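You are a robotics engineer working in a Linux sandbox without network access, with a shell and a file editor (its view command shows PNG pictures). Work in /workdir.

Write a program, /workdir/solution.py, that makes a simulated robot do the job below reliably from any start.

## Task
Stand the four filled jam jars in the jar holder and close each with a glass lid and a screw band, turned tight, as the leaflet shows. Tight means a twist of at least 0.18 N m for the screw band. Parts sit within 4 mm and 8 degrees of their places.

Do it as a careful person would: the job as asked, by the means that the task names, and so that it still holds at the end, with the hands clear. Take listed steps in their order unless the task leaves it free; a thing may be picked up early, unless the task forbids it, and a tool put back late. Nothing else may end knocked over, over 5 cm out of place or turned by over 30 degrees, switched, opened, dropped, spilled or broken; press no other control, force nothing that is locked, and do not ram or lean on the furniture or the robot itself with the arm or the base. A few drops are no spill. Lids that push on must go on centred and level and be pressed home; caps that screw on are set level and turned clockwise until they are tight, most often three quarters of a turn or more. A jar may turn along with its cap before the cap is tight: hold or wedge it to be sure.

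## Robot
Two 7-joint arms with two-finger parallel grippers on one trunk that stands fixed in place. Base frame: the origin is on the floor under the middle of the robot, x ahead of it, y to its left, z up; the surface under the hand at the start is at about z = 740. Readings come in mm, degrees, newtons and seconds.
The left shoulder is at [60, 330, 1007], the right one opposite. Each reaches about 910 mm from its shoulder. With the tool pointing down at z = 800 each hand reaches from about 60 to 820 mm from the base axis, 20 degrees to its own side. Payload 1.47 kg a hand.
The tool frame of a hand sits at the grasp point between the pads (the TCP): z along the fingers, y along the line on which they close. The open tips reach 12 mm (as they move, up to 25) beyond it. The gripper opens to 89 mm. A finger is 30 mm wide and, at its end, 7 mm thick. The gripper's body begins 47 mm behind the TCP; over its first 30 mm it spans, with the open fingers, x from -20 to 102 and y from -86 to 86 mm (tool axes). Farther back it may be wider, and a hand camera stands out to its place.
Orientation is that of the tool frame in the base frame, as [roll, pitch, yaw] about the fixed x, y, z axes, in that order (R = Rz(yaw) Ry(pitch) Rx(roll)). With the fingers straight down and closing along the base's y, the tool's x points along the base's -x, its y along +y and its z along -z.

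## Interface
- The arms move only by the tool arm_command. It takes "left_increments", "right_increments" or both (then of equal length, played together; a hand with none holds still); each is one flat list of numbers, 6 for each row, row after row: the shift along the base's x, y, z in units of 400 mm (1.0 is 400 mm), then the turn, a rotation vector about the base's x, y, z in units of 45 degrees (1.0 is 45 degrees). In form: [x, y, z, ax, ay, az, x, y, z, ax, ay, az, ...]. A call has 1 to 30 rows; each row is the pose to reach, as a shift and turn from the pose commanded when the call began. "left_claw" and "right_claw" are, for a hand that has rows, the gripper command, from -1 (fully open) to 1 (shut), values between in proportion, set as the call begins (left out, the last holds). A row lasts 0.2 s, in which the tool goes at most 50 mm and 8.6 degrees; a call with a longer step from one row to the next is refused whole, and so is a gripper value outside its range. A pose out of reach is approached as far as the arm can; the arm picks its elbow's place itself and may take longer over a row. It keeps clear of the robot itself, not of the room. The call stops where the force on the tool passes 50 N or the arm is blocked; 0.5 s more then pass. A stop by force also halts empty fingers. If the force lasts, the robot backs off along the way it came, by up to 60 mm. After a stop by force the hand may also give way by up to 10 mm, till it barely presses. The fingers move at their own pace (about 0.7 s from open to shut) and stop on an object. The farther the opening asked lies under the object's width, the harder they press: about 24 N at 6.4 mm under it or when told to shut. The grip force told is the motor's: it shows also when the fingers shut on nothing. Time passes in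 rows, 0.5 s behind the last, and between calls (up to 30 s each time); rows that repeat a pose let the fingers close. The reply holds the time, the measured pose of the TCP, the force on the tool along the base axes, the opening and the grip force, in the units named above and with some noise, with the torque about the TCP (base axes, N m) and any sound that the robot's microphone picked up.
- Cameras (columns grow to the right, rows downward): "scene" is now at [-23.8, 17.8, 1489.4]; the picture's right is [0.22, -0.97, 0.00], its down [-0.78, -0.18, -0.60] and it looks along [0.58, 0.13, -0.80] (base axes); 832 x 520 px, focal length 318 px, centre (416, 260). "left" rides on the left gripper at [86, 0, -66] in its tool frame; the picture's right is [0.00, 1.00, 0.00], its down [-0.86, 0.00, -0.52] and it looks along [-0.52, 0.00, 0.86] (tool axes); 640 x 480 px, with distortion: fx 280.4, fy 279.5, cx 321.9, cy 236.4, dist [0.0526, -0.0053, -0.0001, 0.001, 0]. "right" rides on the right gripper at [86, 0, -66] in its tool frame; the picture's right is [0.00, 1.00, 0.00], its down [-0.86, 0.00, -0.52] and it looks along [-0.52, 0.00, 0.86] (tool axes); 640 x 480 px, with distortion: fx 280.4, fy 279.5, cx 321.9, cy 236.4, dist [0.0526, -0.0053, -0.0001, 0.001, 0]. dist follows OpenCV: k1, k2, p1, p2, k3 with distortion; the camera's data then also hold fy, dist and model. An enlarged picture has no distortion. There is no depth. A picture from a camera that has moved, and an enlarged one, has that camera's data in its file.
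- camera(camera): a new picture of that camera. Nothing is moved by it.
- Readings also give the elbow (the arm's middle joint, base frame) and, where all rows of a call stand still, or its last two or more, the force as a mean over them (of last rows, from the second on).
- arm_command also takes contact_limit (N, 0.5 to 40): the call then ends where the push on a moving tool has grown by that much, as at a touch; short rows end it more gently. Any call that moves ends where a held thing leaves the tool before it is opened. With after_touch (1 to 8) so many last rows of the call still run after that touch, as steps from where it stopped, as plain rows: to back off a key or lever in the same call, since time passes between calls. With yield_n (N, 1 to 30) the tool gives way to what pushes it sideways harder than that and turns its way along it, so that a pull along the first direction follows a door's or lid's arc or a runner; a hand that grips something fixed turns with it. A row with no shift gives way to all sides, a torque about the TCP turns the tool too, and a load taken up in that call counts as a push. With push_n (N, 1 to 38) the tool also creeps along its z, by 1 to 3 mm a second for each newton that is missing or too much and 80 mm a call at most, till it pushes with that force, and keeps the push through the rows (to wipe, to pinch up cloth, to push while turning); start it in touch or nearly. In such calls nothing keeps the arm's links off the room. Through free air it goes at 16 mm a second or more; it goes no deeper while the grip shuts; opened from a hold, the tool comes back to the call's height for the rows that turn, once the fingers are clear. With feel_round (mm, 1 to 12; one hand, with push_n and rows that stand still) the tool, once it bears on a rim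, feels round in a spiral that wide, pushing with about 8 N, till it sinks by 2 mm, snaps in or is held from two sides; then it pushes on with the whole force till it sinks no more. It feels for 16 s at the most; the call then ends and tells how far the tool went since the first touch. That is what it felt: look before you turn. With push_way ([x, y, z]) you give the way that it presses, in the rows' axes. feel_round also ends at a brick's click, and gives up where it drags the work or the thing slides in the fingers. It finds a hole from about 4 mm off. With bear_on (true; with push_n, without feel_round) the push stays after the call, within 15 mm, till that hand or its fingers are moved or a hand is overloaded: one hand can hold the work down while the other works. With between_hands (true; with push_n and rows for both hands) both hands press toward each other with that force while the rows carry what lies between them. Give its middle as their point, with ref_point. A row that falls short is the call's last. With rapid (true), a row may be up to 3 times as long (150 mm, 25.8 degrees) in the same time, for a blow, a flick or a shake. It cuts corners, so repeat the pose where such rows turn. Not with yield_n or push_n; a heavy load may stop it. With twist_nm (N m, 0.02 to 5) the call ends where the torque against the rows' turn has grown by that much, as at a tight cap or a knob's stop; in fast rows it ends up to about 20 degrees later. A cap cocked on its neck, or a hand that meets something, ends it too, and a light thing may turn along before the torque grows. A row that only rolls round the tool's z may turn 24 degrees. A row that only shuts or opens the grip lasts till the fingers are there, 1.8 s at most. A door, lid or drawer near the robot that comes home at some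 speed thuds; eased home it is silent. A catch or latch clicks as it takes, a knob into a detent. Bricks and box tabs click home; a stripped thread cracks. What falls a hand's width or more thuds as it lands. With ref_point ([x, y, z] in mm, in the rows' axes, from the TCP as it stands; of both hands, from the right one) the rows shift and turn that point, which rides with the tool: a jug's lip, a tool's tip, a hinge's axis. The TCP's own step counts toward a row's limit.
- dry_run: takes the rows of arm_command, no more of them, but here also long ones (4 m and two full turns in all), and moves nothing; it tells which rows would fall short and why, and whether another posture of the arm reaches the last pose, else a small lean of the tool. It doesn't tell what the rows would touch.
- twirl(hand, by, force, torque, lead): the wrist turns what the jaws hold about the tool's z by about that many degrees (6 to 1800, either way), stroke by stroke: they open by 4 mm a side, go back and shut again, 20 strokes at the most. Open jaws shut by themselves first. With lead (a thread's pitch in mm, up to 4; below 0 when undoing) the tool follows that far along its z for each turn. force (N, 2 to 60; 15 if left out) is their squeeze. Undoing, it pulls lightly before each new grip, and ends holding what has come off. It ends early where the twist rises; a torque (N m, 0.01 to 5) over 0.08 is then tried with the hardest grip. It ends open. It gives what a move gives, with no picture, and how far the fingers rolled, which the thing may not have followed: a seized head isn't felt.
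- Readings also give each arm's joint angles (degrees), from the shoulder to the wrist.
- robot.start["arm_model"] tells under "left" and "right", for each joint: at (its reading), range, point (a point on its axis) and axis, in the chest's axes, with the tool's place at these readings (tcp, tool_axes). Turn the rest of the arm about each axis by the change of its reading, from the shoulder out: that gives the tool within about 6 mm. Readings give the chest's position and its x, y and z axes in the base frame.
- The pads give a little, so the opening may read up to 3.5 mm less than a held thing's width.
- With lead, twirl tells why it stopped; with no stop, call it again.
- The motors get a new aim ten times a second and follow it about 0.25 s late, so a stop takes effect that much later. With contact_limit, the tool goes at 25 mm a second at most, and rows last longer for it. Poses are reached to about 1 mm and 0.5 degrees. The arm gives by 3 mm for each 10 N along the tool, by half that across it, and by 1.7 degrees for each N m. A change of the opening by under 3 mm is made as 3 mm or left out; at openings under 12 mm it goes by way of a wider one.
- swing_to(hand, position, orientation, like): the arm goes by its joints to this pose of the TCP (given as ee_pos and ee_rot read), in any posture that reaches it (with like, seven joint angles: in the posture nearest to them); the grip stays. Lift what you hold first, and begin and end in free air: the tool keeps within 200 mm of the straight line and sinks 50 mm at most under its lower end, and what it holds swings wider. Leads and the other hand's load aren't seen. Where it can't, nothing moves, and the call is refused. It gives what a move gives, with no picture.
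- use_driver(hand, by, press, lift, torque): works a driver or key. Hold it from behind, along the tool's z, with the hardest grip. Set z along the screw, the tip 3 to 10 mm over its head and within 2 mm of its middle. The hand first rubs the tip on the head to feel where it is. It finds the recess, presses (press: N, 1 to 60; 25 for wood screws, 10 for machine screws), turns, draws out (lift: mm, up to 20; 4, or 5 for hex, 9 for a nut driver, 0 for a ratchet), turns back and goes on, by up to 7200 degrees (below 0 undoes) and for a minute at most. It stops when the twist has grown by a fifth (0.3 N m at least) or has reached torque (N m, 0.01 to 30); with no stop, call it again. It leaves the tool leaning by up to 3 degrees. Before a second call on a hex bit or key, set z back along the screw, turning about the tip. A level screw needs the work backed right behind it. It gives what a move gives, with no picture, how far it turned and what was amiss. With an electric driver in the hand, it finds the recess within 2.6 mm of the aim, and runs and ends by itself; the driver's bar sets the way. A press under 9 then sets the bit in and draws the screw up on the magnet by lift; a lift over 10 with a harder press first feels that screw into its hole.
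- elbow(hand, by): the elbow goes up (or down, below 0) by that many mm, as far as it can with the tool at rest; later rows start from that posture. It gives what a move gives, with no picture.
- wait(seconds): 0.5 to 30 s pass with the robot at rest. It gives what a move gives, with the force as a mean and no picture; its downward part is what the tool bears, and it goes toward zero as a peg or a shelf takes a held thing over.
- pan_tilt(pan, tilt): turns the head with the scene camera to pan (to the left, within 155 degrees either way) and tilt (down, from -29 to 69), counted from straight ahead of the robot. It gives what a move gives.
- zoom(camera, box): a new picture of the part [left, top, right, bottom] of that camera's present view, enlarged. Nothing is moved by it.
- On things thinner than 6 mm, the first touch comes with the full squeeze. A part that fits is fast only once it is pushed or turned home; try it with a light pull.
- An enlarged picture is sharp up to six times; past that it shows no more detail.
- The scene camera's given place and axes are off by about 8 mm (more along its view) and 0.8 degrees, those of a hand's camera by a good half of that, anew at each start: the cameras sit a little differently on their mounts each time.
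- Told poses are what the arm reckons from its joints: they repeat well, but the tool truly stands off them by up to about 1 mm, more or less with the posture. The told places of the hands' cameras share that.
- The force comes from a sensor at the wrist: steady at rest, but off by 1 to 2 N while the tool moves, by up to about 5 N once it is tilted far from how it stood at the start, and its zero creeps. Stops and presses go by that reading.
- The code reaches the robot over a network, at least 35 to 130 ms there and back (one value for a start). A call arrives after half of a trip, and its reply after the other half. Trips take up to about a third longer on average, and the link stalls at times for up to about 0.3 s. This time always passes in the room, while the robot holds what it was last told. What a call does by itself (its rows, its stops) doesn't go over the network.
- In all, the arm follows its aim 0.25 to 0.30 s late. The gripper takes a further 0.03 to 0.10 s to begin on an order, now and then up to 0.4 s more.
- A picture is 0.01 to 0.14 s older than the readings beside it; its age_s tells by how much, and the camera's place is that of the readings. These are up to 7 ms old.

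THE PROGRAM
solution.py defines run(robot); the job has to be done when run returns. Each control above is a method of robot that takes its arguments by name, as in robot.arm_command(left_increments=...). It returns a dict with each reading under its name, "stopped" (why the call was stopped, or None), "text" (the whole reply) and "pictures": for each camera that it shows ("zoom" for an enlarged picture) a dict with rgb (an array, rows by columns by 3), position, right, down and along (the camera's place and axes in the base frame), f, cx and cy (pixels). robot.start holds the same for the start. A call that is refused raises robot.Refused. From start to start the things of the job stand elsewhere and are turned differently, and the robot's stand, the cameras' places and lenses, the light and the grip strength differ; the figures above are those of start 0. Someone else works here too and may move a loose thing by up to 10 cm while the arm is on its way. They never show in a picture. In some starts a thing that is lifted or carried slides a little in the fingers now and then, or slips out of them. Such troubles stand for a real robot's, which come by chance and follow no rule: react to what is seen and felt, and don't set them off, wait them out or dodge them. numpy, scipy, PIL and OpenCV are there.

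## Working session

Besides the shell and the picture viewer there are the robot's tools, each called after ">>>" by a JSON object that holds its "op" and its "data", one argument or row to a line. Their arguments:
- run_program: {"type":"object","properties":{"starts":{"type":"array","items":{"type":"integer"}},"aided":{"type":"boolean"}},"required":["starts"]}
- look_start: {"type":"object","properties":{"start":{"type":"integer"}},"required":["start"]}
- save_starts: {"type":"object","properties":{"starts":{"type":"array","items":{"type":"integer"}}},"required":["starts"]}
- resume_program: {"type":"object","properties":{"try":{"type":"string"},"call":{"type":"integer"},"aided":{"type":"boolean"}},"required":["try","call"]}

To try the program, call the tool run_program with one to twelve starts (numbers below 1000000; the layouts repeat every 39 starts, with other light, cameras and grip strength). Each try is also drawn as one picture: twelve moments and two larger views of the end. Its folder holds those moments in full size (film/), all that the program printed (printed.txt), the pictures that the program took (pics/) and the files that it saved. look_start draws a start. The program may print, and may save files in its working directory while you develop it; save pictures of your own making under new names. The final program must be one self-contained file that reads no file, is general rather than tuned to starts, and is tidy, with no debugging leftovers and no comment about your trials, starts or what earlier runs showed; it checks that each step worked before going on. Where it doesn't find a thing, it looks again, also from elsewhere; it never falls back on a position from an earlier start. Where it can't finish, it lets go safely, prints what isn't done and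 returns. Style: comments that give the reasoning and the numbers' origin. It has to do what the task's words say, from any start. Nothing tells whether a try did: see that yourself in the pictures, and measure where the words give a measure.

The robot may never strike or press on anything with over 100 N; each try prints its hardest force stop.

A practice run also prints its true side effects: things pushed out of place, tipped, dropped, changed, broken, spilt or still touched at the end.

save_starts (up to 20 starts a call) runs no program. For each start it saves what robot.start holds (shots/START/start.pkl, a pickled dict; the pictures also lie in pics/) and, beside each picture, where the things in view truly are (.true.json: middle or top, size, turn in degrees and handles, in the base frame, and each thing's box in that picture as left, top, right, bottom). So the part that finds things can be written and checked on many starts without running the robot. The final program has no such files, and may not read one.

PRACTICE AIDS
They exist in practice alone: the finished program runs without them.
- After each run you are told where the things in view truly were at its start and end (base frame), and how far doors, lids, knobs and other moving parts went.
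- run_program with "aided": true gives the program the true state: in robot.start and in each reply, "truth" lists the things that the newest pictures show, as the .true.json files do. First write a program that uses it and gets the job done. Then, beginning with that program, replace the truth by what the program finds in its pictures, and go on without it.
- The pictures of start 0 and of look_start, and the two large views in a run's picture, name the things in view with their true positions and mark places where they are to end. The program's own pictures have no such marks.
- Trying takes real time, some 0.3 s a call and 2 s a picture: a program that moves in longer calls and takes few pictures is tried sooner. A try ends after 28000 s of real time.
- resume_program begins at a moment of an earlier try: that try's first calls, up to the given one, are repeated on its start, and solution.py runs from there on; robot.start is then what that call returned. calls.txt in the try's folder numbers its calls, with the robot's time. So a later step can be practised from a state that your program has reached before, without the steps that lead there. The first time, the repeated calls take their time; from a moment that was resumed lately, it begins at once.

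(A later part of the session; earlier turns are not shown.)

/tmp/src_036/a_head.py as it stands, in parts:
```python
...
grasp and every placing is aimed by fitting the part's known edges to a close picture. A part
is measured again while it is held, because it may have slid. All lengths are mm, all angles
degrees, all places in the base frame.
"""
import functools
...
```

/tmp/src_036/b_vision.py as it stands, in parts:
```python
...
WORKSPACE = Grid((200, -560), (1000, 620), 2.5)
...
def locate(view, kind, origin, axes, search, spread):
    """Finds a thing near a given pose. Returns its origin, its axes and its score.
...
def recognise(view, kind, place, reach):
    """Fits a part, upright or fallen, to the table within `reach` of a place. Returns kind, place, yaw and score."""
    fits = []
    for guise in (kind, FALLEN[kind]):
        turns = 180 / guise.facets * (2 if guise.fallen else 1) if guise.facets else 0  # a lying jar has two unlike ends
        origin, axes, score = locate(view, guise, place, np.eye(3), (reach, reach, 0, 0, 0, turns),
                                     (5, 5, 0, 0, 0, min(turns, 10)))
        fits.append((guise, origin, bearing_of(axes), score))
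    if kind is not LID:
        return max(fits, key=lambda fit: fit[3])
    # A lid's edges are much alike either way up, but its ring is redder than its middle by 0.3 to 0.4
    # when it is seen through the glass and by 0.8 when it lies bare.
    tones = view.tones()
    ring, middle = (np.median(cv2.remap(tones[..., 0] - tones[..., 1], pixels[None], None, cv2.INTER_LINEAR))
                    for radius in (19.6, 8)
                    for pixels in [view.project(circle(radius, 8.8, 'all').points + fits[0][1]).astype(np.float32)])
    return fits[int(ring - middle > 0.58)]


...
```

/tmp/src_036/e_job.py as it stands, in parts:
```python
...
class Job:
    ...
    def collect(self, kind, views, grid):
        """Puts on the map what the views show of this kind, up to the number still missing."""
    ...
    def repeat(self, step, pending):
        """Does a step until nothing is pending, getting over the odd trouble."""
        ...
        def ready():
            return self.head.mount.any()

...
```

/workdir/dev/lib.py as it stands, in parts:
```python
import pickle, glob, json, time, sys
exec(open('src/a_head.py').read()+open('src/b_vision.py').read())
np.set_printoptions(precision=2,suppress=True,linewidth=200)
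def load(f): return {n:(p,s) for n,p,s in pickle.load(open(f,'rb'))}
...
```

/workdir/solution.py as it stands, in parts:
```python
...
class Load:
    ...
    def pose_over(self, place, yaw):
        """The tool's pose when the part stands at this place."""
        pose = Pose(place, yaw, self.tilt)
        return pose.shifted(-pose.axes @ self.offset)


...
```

```bash
cd /workdir && cat src/e_job.py
```

```text
# ---------------------------------------------------------------------------------------------
# The job
# ---------------------------------------------------------------------------------------------

TRAVEL = TABLE + 160  # TCP height at which a held jar passes 15 mm and more over a closed one
SLACK = 12.0  # the fingers open this much wider than a part
ASIDE = 55.0  # held back by this much, a part doesn't hide the place where it is to go
TILTS = (0, 8, 12, 16, 22, 30, 40, 50, 58)  # leaning the fingers outward adds up to 150 mm of reach
# For a handover: one hand still reaches this from above, and the other's wrist, 285 under its TCP, clears the jars.
MEETING = np.array([360.0, 0.0, 1205.0])
TWIST = 0.3  # N m; well over the 0.18 asked for


class Job:
    def __init__(self, robot):
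        self.robot = robot
        self.arms = (Arm(robot, 'left', 1), Arm(robot, 'right', -1))
        self.head = Camera(robot, 'scene')
        self.table = None
        self.tight = []

    # --- Moving about ---

    def other(self, arm):
        return self.arms[arm is self.arms[0]]

    def lift(self, arm):
        if arm.place[2] < TRAVEL - 5:
            arm.move(arm.pose.at_height(TRAVEL), step=25)

    def stow(self, arm):
        self.lift(arm)
        pose, heading = arm.pose, arm.heading(arm.place)
        if abs(pose.tilt) > 70:  # after a handover: back off from the other hand
            arm.move(pose.shifted(-40 * pose.axes[:, 2]), step=15)
            arm.move(arm.sideways(pose.tilt))
        elif pose.place[2] < TRAVEL + 120 and pose.tilt > 20:  # stretched out low: draw in before the joints swing
            arm.move(Pose(arm.shoulder + 450 * direction(heading), heading))
        arm.park()

    def travel(self, arm, goal):
        """Up, across and down, with the other arm out of the way; a small correction goes straight."""
        self.stow(self.other(arm))
        if apart(arm.place, goal.place) > 15 or abs(wrap(arm.pose.yaw - goal.yaw)) > 15:
            for z in (TRAVEL, TRAVEL + 50, TRAVEL + 100):
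                start, end = (pose.at_height(max(z, pose.place[2])) for pose in (arm.pose, goal))
                if all(self.table.off_fixtures(pose.hand(89)).min() > 10 for pose in arm.line(start, end, 20)):
                    break
            for pose in (start, end):
                if np.linalg.norm(pose.place - arm.place) > 5 or abs(wrap(arm.pose.yaw - pose.yaw)) > 5:
                    arm.move(pose)
            if end.place[2] - goal.place[2] < 1:
                return
        arm.move(goal)

    def ways_round(self, load, part):
        return [load.pose_over(part.place, part.yaw + angle) for angle in range(0, 360, 360 // (load.kind.facets or 24))]

    def best_pose(self, arm, load, part, spared, most_roll=150):
        """The cost and the pose of the best way to hold a part that stands as `part` does."""
        best = (math.inf, None)
        for pose in self.ways_round(load, part):
            poses = [pose, pose.at_height(TRAVEL)]
            if part.place[2] > TABLE + 5:  # a stack is first looked at from beside it
                poses.append(poses[1].shifted(-ASIDE * direction(pose.yaw)))
            if all(map(arm.reaches, poses)) and abs(arm.roll(pose)) < (most_roll if abs(load.tilt) < 20 else 65):
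                room = min(self.table.clearance(pose.hand(load.kind.width + SLACK), spared),
                           self.table.clearance(arm.wrist(pose)) - 60, arm.wrist(pose)[2] - TABLE - 60)
                # Room counts most; then a wrist that needn't lean, turn far or be stretched to the end.
                cost = (300 / np.clip(room, 0.1, 25) + abs(load.tilt) + abs(arm.roll(pose) - arm.roll(arm.pose)) / 50
                        + max(max(map(arm.stretch, poses)) - 632, 0)
                        + 40 * sum(abs(wrap(pose.yaw - yaw, 180)) < 35 for yaw in part.failed))
                if room > 2 and cost < best[0]:
                    best = (cost, pose)
        return best

    # --- Looking ---

    def overview(self, pan=0):
        """Four enlarged head pictures that cover all the table within reach."""
        for arm in self.arms:
            self.stow(arm)
        self.robot.pan_tilt(pan=pan, tilt=52)
        wide = self.head.view()
        return [self.head.close_up(wide, np.array([x, y, TABLE]), 212) for x in (430, 760) for y in (-260, 290)]

    def prepare(self):
        """Finds the holder, calibrates the three cameras on it and maps the table."""
        for pan in (0, 25, -25):
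            views = self.overview(pan)
            seen = spot_holder(views, WORKSPACE)
            close = seen and self.head.close_up(self.head.view(), seen[0], 120)
            sighting = seen and sight_holder(close, *seen)
            if sighting is not None:
                break
        else:
            raise Trouble('the jar holder is not to be seen')
        self.table = Table(views, *seen)
        centre, yaw = seen
        for arm in reversed(self.arms):
            centre, yaw = self.calibrate(arm, centre)
        # The holder is known by now; the head camera is off by about 8 mm, more along its view, and 0.8 degrees.
        self.head.mount = fit_mount([close], [sighting], centre, yaw, (0.1, 0.1, 0.1, 8, 8, 14, 0.8, 0.8, 0.8))[2]
        views = [View(view.picture, self.head.mount) for view in views]
        self.table = Table(views, centre, yaw)
        for kind in reversed(KINDS):
            self.collect(kind, views, WORKSPACE)

    def calibrate(self, arm, centre):
        """Finds the hand camera's mount and the holder's pose from three views, with the wrist rolled between them."""
        heading = arm.heading(centre)
        station = centre - max(apart(centre, arm.shoulder) - 630, 0) * direction(heading)
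        spread = (20, 20, 5, 5, 5, 7, 0.5, 0.5, 0.5)  # the mount is off by about 5 mm and 0.5 degrees
        looks = []
        for roll, sideways in ((-100, 50), (0, -50), (100, 50), (50, 0), (-50, 0), (-100, -50)):
            bearing = heading + roll * arm.side
            self.travel(arm, Pose(station + sideways * direction(bearing + 90), bearing).at_height(TRAVEL))
            wide = arm.camera.view()
            seen = spot_holder([wide], Grid(centre - 180, centre + 180, 2.5))
            close = seen and arm.camera.close_up(wide, seen[0] + BOARD_TOP * UP, 105)
            sighting = seen and sight_holder(close, *seen)
            if sighting is None:
                continue
            for earlier in itertools.combinations(looks, 2):
                *pose, mount, miss = fit_mount(*zip(*earlier, (close, sighting)), *seen, spread)
                if miss < 0.3:  # three true sightings agree to about 0.1 mm
                    arm.camera.mount = mount
                    return pose
            looks.append((close, sighting))
        raise Trouble(f'the {arm.name} hand camera does not show the jar holder')

    def collect(self, kind, views, grid):
        """Puts on the map what the views show of this kind, up to the number still missing."""
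        table = self.table
        needed = sum(len(stack) <= 1 + KINDS.index(kind) for stack in table.stacks)
        for place in spot(kind, views, grid):
            if len(table.lying(kind)) < needed and table.off_fixtures(place) > 0 and table.off_board(place) > 0:
                view = min(views, key=lambda view: np.abs(view.project(place) / [view.width, view.height] - 0.5).max())
                # A jar's red patch stretches along the line of sight, so it may stand well off its middle.
                guise, place, yaw, score = recognise(view, kind, place, 32 if kind is JAR else 6)
                if score > FOUND and table.has_room_for(place) and not table.hides(place + guise.hold * UP, view):
                    table.loose.append(Part(guise, place, yaw))

    def scan(self, arm, kind, place):
        """Looks for parts with a hand camera, from high above this place or as near to it as the arm gets."""
        heading = arm.heading(place)
        station = arm.shoulder + np.clip(apart(place, arm.shoulder), 300, 620) * direction(heading)
        self.travel(arm, Pose(station, heading).at_height(TRAVEL + 70))
        self.collect(kind, [arm.camera.view()], Grid(place - 200, place + 200, 2.5))

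    def find(self, kind):
        """Makes sure of a loose part of this kind on the map, looking from more and more places."""
        looks = [lambda: self.collect(kind, self.overview(), WORKSPACE)]
        for arm in self.arms:  # the filled holder hides some of the table from the head
            for x, y in ((700, 100), (700, 350), (400, 350), (400, 100)):
                looks.append(functools.partial(self.scan, arm, kind, np.array([x, y * arm.side, TABLE])))
        for look in looks:
            if not self.table.lying(kind):
                look()
        return bool(self.table.lying(kind))

    def measure_load(self, arm):
        """Sees how the part sits in the hand. It can slide along the pads and swivel between them."""
        kind, part = arm.load.kind, arm.carried(arm.load)
        if not arm.holds(kind):
            raise Trouble(f'the {kind.name} is no longer held')
        view = arm.camera.look_at(part)
        # Clutter behind the part can mimic a small swivel, so one is looked for only if no slide explains the picture.
        for search, swivel in (((4, 0, 8, 0, 0, 0), 0), ((12, 0, 16, 0, 24, 0), 4)):
            place, axes, score = locate(view, kind, part.place, arm.axes @ arm.load.axes, search, (4, 1, 4, 0, swivel, 0))
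            if score > FOUND:
                arm.load = Load(kind, arm.axes.T @ (place - arm.place), arm.axes.T @ axes)
                return
        raise Trouble(f'the {kind.name} is not seen in the hand')

    # --- Handling ---

    def hover(self, arm, part, load, pose):
        """Brings the open fingers over a part. Returns the pose that holds it, or None if the map was wrong.

        Someone may move a part while the arm is on its way, so the last look is from just above it.
        """
        kind, before, loose = part.kind, replace(part), part in self.table.loose
        arm.grip(kind.width + SLACK)
        self.travel(arm, pose.shifted((kind.height - kind.tips + 10) * UP))
        view = arm.camera.look_at(part)
        if loose and not kind.facets:  # from close by it is plain which way up it lies
            part.kind = recognise(view, kind.proper, part.place, 7)[0]
        if part.measure(view, 7) is None:
            if loose:
                self.table.loose.remove(part)
                self.scan(arm, kind.proper, part.place)
            return None
        turned = wrap(part.yaw - before.yaw)
        if part.kind is not kind or apart(before.place, part.place) > 6 or abs(turned) > 8:
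            return None
        return load.pose_over(part.place, pose.yaw + turned)

    def reach_round(self, arm, part, pose):
        """Lowers the open fingers round a part, ready to stop at a touch."""
        above = pose.shifted((part.kind.height - part.kind.tips + 5) * UP)
        arm.move(above)
        if arm.feel(pose, 4, step=4):
            part.failed += (pose.yaw,)
            arm.move(above)
            raise Trouble(f'the fingers met something beside a {part.kind.name}')

    def take(self, arm, part, load, pose):
        """Grips the part under the open fingers."""
        self.reach_round(arm, part, pose)
        arm.grip(0)
        if not arm.holds(part.kind):
            part.failed += (pose.yaw,)
            arm.grip(part.kind.width + SLACK)
            raise Trouble(f'the fingers did not close on the {part.kind.name}')
        if part in self.table.loose:
            self.table.loose.remove(part)
        offset = arm.axes.T @ (part.place - arm.place) * [1, 0, 1]  # closing centres it between the pads
        end_for_end = turn('z', 180 * round((part.yaw - pose.yaw) / 180))  # which matters for a lying jar
        arm.load = Load(part.kind, offset, load.axes @ end_for_end)

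    def stand_up(self, giver):
        """Turns the fallen part in this hand upright in mid-air, where the other hand takes it from above."""
        taker, held = self.other(giver), giver.load
        kind, foot, axes = held.kind.fallen
        upright = Load(kind, held.offset + held.axes @ foot, held.axes @ axes)
        sideways = giver.sideways(upright.tilt)
        self.stow(giver)
        giver.swing(sideways, [-10, -20, 0, 145, 85, 95, -35 - sideways.tilt])  # the elbow on top, the forearm rolled
        giver.move(upright.pose_over(MEETING - kind.hold * UP, sideways.yaw))
        # On a jar the taker's tips stay 4 mm above the giver's pads; on a flat part they go between them.
        part, load = giver.carried(upright), ideal_load(kind, 0, 36.0 if kind is JAR else None)
        givers_hand = KDTree(giver.pose.hand(held.kind.width + SLACK))
        pose = max((pose for pose in self.ways_round(load, part) if abs(taker.roll(pose)) < 130),
                   key=lambda pose: givers_hand.query(pose.hand(kind.width + SLACK))[0].min())
        above = pose.shifted(45 * UP)
        way_in = [taker.rest.at_height(above.place[2]), above]
        taker.grip(kind.width + SLACK)
        try:
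            for station in way_in:
                taker.move(station)
            if part.measure(taker.camera.look_at(part), 7, level=False) is None:
                raise Trouble(f'the {kind.name} is not seen in the other hand')
            self.take(taker, part, load, load.pose_over(part.place, pose.yaw))
        except Trouble:
            for station in reversed(way_in):
                taker.move(station)
            raise
        giver.grip(held.kind.width + SLACK)
        giver.load = None
        self.stow(giver)
        self.measure_load(taker)

    def set_down(self, arm, goal, yaw, depth, leeway):
        """Lowers the held part onto `goal`, whose last `depth` mm are a close fit.

        Lets go if it comes to bear within `leeway` of the right height, and tells whether it did.
        """
        kind, seated = arm.load.kind, arm.load.pose_over(goal, yaw)
        arm.move(seated.shifted((depth + leeway + 2) * UP), step=10)
        for force in (5, 10, 15):  # sliding down a chamfer takes a few newtons
            arm.feel(seated.shifted(-8 * UP), force)  # deep enough that the arm's give can't swallow the touch
            short = arm.place[2] - seated.place[2]
            if not 2.5 < short < depth - 1:  # home, or flat on the rim, where force is no help
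                break
        if arm.empty:
            raise Trouble(f'the {kind.name} is no longer held')
        if abs(short) > leeway:
            return False
        arm.grip(kind.width + SLACK)
        arm.load = None
        arm.move(arm.pose.shifted((kind.height - kind.tips + 15) * UP), step=15)
        return True

    def set_aside(self, arm, takers):
        """Puts the held part on a free spot of the table that these arms reach with upright fingers."""
        load, table = arm.load, self.table
        spots = [place for x in range(340, 700, 30) for y in range(-300, 301, 30) for place in [np.array([x, y, TABLE])]
                 if all(taker.stretch(Pose(place, 0).at_height(TRAVEL)) < 620 for taker in takers)
                 and table.clearance(place) > load.kind.radius + 10]
        for place in sorted(spots, key=lambda place: apart(place, arm.place) / 20 - min(table.clearance(place), 90)):
            _, pose = self.best_pose(arm, load, Part(load.kind, place, arm.heading(place)), ())
            if pose:
                self.travel(arm, pose.shifted(40 * UP))
                if self.set_down(arm, place, pose.yaw, 0, 30):  # it may have slid down in the fingers
                    table.loose.append(replace(arm.carried(load), place=place))
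                    return
        raise Trouble(f'there is no free spot for the {load.kind.name}')

    def goal_on(self, stack, kind):
        return Part(kind, stack[-1].place + kind.seat * UP, stack[-1].yaw)

    def put_on(self, arm, stack, yaw):
        """Sets the held part on a stack, and looks whether it sits there. If it sits askew, it is lifted off again."""
        kind, under = arm.load.kind, stack[-1]
        depth = under.kind.height - kind.seat
        for _ in range(4):
            pose, before = arm.load.pose_over(under.place, yaw), replace(under)
            self.travel(arm, pose.at_height(TRAVEL).shifted(-ASIDE * direction(yaw)))
            if under.measure(arm.camera.look_at(under), 4) is None:
                raise Trouble(f'the {under.kind.name} is not seen in its place')
            if kind.facets:
                yaw += wrap(under.yaw - before.yaw)
            goal = self.goal_on(stack, kind)
            self.travel(arm, arm.load.pose_over(goal.place + (depth + 15) * UP, yaw))
            self.measure_load(arm)
            load = ideal_load(kind, arm.load.tilt)
            # A fingertip may meet the jar's rim 3 mm before the lid does, but the lid's plug is guided by then.
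            if self.set_down(arm, goal.place, yaw, depth, 4.5):
                part = replace(goal)
                lean = part.measure(arm.camera.look_at(part), 6, level=False)
                if lean is None:
                    raise Trouble(f'the {kind.name} is not seen on its {under.kind.name}')
                if lean < 5 and np.linalg.norm(part.place - goal.place) < 4:
                    part.place[2] = goal.place[2]
                    stack.append(part)
                    return
                self.take(arm, part, load, load.pose_over(part.place, yaw))
        raise Trouble(f'the {kind.name} does not go home')

    def advance(self, kind):
        """Brings one part onto a stack, or at least to where an arm that reaches the stack can take it."""
        def placing(arm, load, stack):
            return self.best_pose(arm, load, self.goal_on(stack, kind), stack)

        def takers(stack):
            return [arm for arm in self.arms if placing(arm, ideal_load(kind, 0), stack)[1]]

        # The stacks that only one arm reaches come first, while there is still a choice of parts.
        stack = min(self.table.waiting_for(kind), key=lambda stack: (len(takers(stack)), -stack[0].place[0]))
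        ways = []
        for arm, tilt in itertools.product(self.arms, TILTS):
            onward = min(placing(arm, ideal_load(kind, tilt), stack)[0], 100)
            for part in self.table.lying(kind):
                # What lies close behind the holder goes first, since the room there shrinks as the stacks grow.
                urgency = 200 * (self.table.off_board(part.place - [60, 0, 0]) == 0)
                for tips, risk in ((part.kind.tips, 0), (part.kind.hold - 3, 50)):  # a shallow grip needs less room
                    load = ideal_load(part.kind, tilt, tips)
                    cost, pose = self.best_pose(arm, load, part, [part])
                    cost += risk - urgency + 8 * arm.parked + (100 if part.kind.fallen else onward)
                    ways.append((cost, arm, part, load, pose))
        _, arm, part, load, pose = min(ways, key=lambda way: way[0])
        if pose is None:  # they may have been misjudged from afar, so they are to be looked for anew
            self.table.loose = [part for part in self.table.loose if part.kind.proper is not kind]
            raise Trouble(f'no hand gets at the remaining {kind.name}s')
        pose = self.hover(arm, part, load, pose)
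        if pose is None:
            return
        self.take(arm, part, load, pose)
        self.lift(arm)
        self.measure_load(arm)
        if part.kind.fallen and load.tilt < 20:  # a hand that leans more would be in the other one's way
            self.stand_up(arm)
            arm = self.other(arm)
        cost, pose = placing(arm, arm.load, stack)
        if cost < 120 and not arm.load.kind.fallen:
            self.put_on(arm, stack, pose.yaw)
        else:
            self.set_aside(arm, takers(stack))

    def tighten(self, stack):
        """Turns a band down. The socket's flats keep the jar from turning along."""
        band, load = stack[-1], ideal_load(BAND, 0)
        # The strokes go about 90 degrees either way, so the wrist begins near the middle of its range.
        _, pose, arm = min(((cost + 10 * arm.parked, pose, arm) for arm in self.arms
                            for cost, pose in [self.best_pose(arm, load, band, stack, 50)]), key=lambda way: way[0])
        pose = pose and self.hover(arm, band, load, pose)
        if pose is None:
            raise Trouble('a band cannot be taken hold of to turn it')
        self.reach_round(arm, band, pose)
        for _ in range(3):
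            stopped = arm.call('twirl', hand=arm.name, by=720, force=15, torque=TWIST, lead=3.5)
            if stopped:
                break
        arm.move(arm.pose.shifted(32 * UP), step=15)
        # A turn and a quarter draws it down by 4.5. One that jams askew resists too, but stays up.
        untouched = self.goal_on(stack[:-1], BAND).place[2]
        band.place[2] = untouched - 4.5
        seen = band.measure(arm.camera.look_at(band), 4, level=False) is not None
        if not seen or band.place[2] > untouched - 1.2 or 'torque asked' not in str(stopped):
            raise Trouble('a band did not turn down tight')
        self.tight.append(stack)

    def tighten_next(self):
        """The band that was tried goes to the back, so that a stubborn one doesn't hold up the others."""
        stack = self.slack()[0]
        self.table.stacks.remove(stack)
        self.table.stacks.append(stack)
        self.tighten(stack)

    def slack(self):
        return [stack for stack in self.table.stacks if stack[-1].kind is BAND and stack not in self.tight]

    # --- Seeing it through ---

    def recover(self):
        """After a trouble: nothing in the hands, the hands above everything, and what has fallen on the map."""
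        for arm in self.arms:
            if arm.load and not arm.empty:
                self.stow(arm)
                self.set_aside(arm, [arm])
            elif arm.load:
                lost, arm.load = arm.load.kind.proper, None
                arm.grip(lost.width + SLACK)
                self.collect(lost, self.overview(), WORKSPACE)
            self.lift(arm)

    def repeat(self, step, pending):
        """Does a step until nothing is pending, getting over the odd trouble."""
        troubles, troubled = 0, False
        for _ in range(40):
            try:
                if troubled:
                    self.recover()
                troubled = False
                if troubles > 6 or not pending():
                    return
                step()
            except (Trouble, self.robot.Refused) as trouble:
                print(f'Trouble: {trouble}.')
                troubles, troubled = troubles + 1, True

    def work(self):
        def ready():
            return self.head.mount.any()

        self.repeat(self.prepare, lambda: not ready())
        if ready():
            for kind in KINDS:  # the leaflet's order
                self.repeat(lambda: self.advance(kind), lambda: self.table.waiting_for(kind) and self.find(kind))
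            self.repeat(self.tighten_next, self.slack)
        for arm in self.arms:
            self.repeat(lambda: self.stow(arm), lambda: not arm.parked)

    def report(self):
        stacks = self.table.stacks if self.table else []
        done = {f'{kind.name}s in place': sum(len(stack) > 1 + step for stack in stacks)
                for step, kind in enumerate(KINDS)} | {'bands tight': len(self.tight)}
        undone = [f'{count} of 4 {what}' for what, count in done.items() if count < 4]
        print(f'Not done: only {", ".join(undone)}.' if undone else 'All four jars are closed tight.')


def run(robot):
    job = Job(robot)
    job.work()
    job.report()
```

```bash
cd /workdir && python - <<'EOF'
import re
def sub(path, a, b):
    s = open(path).read()
    assert s.count(a) == 1, (path, a, s.count(a))
    open(path, 'w').write(s.replace(a, b))

sub('src/b_vision.py',
"""        turns = 180 / guise.facets * (2 if guise.fallen else 1) if guise.facets else 0  # a lying jar has two unlike ends
""",
"""        # A lying jar has two unlike ends, so it is tried all the way round.
        turns = 180 / guise.facets * (2 if guise.fallen else 1) if guise.facets else 0
""")
sub('src/e_job.py',
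"""        return [load.pose_over(part.place, part.yaw + angle) for angle in range(0, 360, 360 // (load.kind.facets or 24))]
""",
"""        \"\"\"The tool's poses at which the pads fit the part; round a round one, every 15 degrees.\"\"\"
        angles = range(0, 360, 360 // (load.kind.facets or 24))
        return [load.pose_over(part.place, part.yaw + angle) for angle in angles]
""")
sub('src/e_job.py',
"""            place, axes, score = locate(view, kind, part.place, arm.axes @ arm.load.axes, search, (4, 1, 4, 0, swivel, 0))
""",
"""            place, axes, score = locate(view, kind, part.place, arm.axes @ arm.load.axes, search,
                                        (4, 1, 4, 0, swivel, 0))
""")
sub('src/e_job.py',
"""        self.table = None
        self.tight = []
""",
"""        self.table = None
        self.prepared = False
        self.tight = []
""")
sub('src/e_job.py',
"""            self.collect(kind, views, WORKSPACE)

    def calibrate""",
"""            self.collect(kind, views, WORKSPACE)
        self.prepared = True

    def calibrate""")
sub('src/e_job.py',
"""        def ready():
            return self.head.mount.any()

        self.repeat(self.prepare, lambda: not ready())
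        if ready():
""",
"""        self.repeat(self.prepare, lambda: not self.prepared)
        if self.prepared:
""")
sub('src/e_job.py', "troubles > 6", "troubles > 10")
sub('src/a_head.py',
"""is measured again while it is held, because it may have slid. All lengths are mm, all angles
degrees, all places in the base frame.
""",
"""is measured again while it is held, because it may have slid. One that has slipped out is
looked for; if it lies on its side or upside down, one hand turns it upright and the other
takes it over. All lengths are mm, all angles degrees, all places in the base frame.
""")
EOF
awk 'length>120{print FILENAME": "FNR": "length}' src/*.py; ./build.sh; cat dev/debug.py; cat dev/sum.sh
python - <<'EOF'
import ast,re
src=open('/workdir/solution.py').read().split('# DEBUG')[0]
src=''.join(open(f'/workdir/src/{n}.py').read() for n in 'a_head b_vision c_table d_arm e_job'.split())
tree=ast.parse(src)
names=set()
for n in ast.walk(tree):
    if isinstance(n,(ast.FunctionDef,ast.ClassDef)): names.add(n.name)
    if isinstance(n,ast.Name) and isinstance(n.ctx,ast.Store): names.add(n.id)
    if isinstance(n,ast.Attribute) and isinstance(n.ctx,ast.Store): names.add(n.attr)
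    if isinstance(n,(ast.Import,ast.ImportFrom)):
        for a in n.names: names.add(a.asname or a.name)
for n in sorted(names):
    if len(re.findall(r'\b'+n+r'\b',src))<2: print('once:',n)
EOF
```

```text
1291 solution.py


# ===== development wrapper (not part of the final program) =====
import pickle as _pk, time as _tm, traceback as _tb, sys as _sys
np.set_printoptions(precision=1, suppress=True, linewidth=220)
_LOG = open('log.txt', 'w'); _FITS = []; _ST = {'truth': None, 'calls': 0, 'last': {}}
def _log(*a): print('[%d]' % _ST['calls'], *a, file=_LOG, flush=True)
class _Robot:
    def __init__(s, r): s.r = r; s.start = r.start; s.Refused = r.Refused
    def __getattr__(s, name):
        def f(**kw):
            r = getattr(s.r, name)(**kw); _ST['calls'] += 1
            if 'truth' in r: _ST['truth'] = r['truth']
            extra = {k: v for k, v in r.items() if not k.startswith(('left_', 'right_', 'chest', 'head', 'text', 'truth', 'pictures', 'stopped', 'taken')) and k != 't' and 'times;' not in k and 'joints allow' not in k}
            if name in ('arm_command', 'twirl', 'swing_to'):
                h = kw.get('hand') or ('left' if 'left_increments' in kw else 'right')
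                _ST['last'] = r
                _log('   ', name[:5], h[0], np.array(r[h + '_ee_pos']), np.array(r[h + '_ee_rot']), 'F', r[h + '_ft_force'], 'gap', r[h + '_finger_gap'], 'q', np.array(r[h + '_joint angles']).astype(int), 'el', np.array(r[h + '_elbow']).astype(int), 't', r['t'],
                     ('lim %s' % kw['contact_limit']) if 'contact_limit' in kw else '', (r['stopped'] or '')[:110], extra or '')
            elif extra: _log('   ', name, extra)
            return r
        return f
_locate = locate
_NAMES = {'filled jam jar': 'jar', 'glass jar lid': 'lid', 'screw band': 'band'}
def locate(view, K, origin, axes, search, spread):
    t = _tm.process_time()
    p, A, sh = _locate(view, K, origin, axes, search, spread)
    fr = _sys._getframe(1); edges = K.edges; kind = K.name; who = fr.f_code.co_name + '<' + fr.f_back.f_code.co_name
    tr = [x for x in (_ST['truth'] or []) if _NAMES.get(x['name']) == kind]
    tr = min(tr, key=lambda x: apart(x['centre'], p)) if tr else None
    mid = p + A[:, 2] * K.height / 2
    if K.fallen: mid = p + A @ (K.fallen[1] + K.fallen[2][:, 2] * K.fallen[0].height / 2)
    _log('FIT#%d' % len(_FITS), who, kind + '*' * bool(K.fallen), 'share %.2f' % sh, 'at', p, 'moved', axes.T @ (p - origin), Rotation.from_matrix(axes.T @ A).as_euler('xyz', degrees=True), '%.1fs' % (_tm.process_time() - t),
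         ('err', np.round(mid - tr['centre'], 1).tolist(), 'tilt', tr['tilt']) if tr else '')
    pic = dict(view.picture); pic['rgb'] = cv2.imencode('.png', pic['rgb'])[1]
    _FITS.append(dict(who=who, kind=kind, pic=pic, mount=view.mount, origin=origin.copy(), axes=axes, search=search, spread=spread, p=p.copy(), A=A, share=sh, truth=tr, fallen=bool(K.fallen), zmin=edges.points[:, 2].min()))
    return p, A, sh
_fit = fit_mount
def fit_mount(views, sightings, centre, yaw, spread):
    c, y, m, miss = _fit(views, sightings, centre, yaw, spread)
    P = HOLDER.edges.points[::2 * RUN] @ turn('z', y).T + c
    _log('CAL', np.round(c, 2).tolist(), round(y, 2), np.round(m, 2).tolist(), 'rms', [round(float(np.sqrt((((View(v.picture, m).project(P) - s) / v.scale(P)[:, None]) ** 2).mean())), 2) for v, s in zip(views, sightings)])
    return c, y, m, miss
def _wrap(name):
    f = getattr(Job, name)
    def g(self, *a, **k):
        _log(name.upper(), *[(x.name if isinstance(x, (Arm, Kind)) else (x.kind.name, np.round(x.place).tolist(), round(x.yaw)) if isinstance(x, Part) else ('pose', round(x.yaw), round(x.tilt, 1)) if isinstance(x, Pose) else np.round(x[0].place).tolist() if isinstance(x, list) and x and isinstance(x[0], Part) else np.round(x, 1).tolist() if isinstance(x, np.ndarray) else '') for x in a])
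        try: return f(self, *a, **k)
        except Trouble as e: _log('TROUBLE in', name, e); raise
    setattr(Job, name, g)
for _n in ('hover', 'take', 'put_on', 'set_aside', 'set_down', 'tighten', 'scan', 'overview', 'recover', 'stand_up'): _wrap(_n)
_run = run
def run(robot):
    try: _run(_Robot(robot))
    except BaseException: _log(_tb.format_exc()); raise
    finally: _pk.dump(_FITS, open('fits.pkl', 'wb'))
#!/bin/bash
# summary of runs
for r in "$@"; do echo "== $r"; cat $r/printed.txt | cut -c1-200; grep -E 'TROUBLE|Error|SCAN|OVERVIEW|SET_ASIDE|RECOVER' $r/log.txt | tr '\n' ';' | cut -c1-900; echo; done
once: __call__
```

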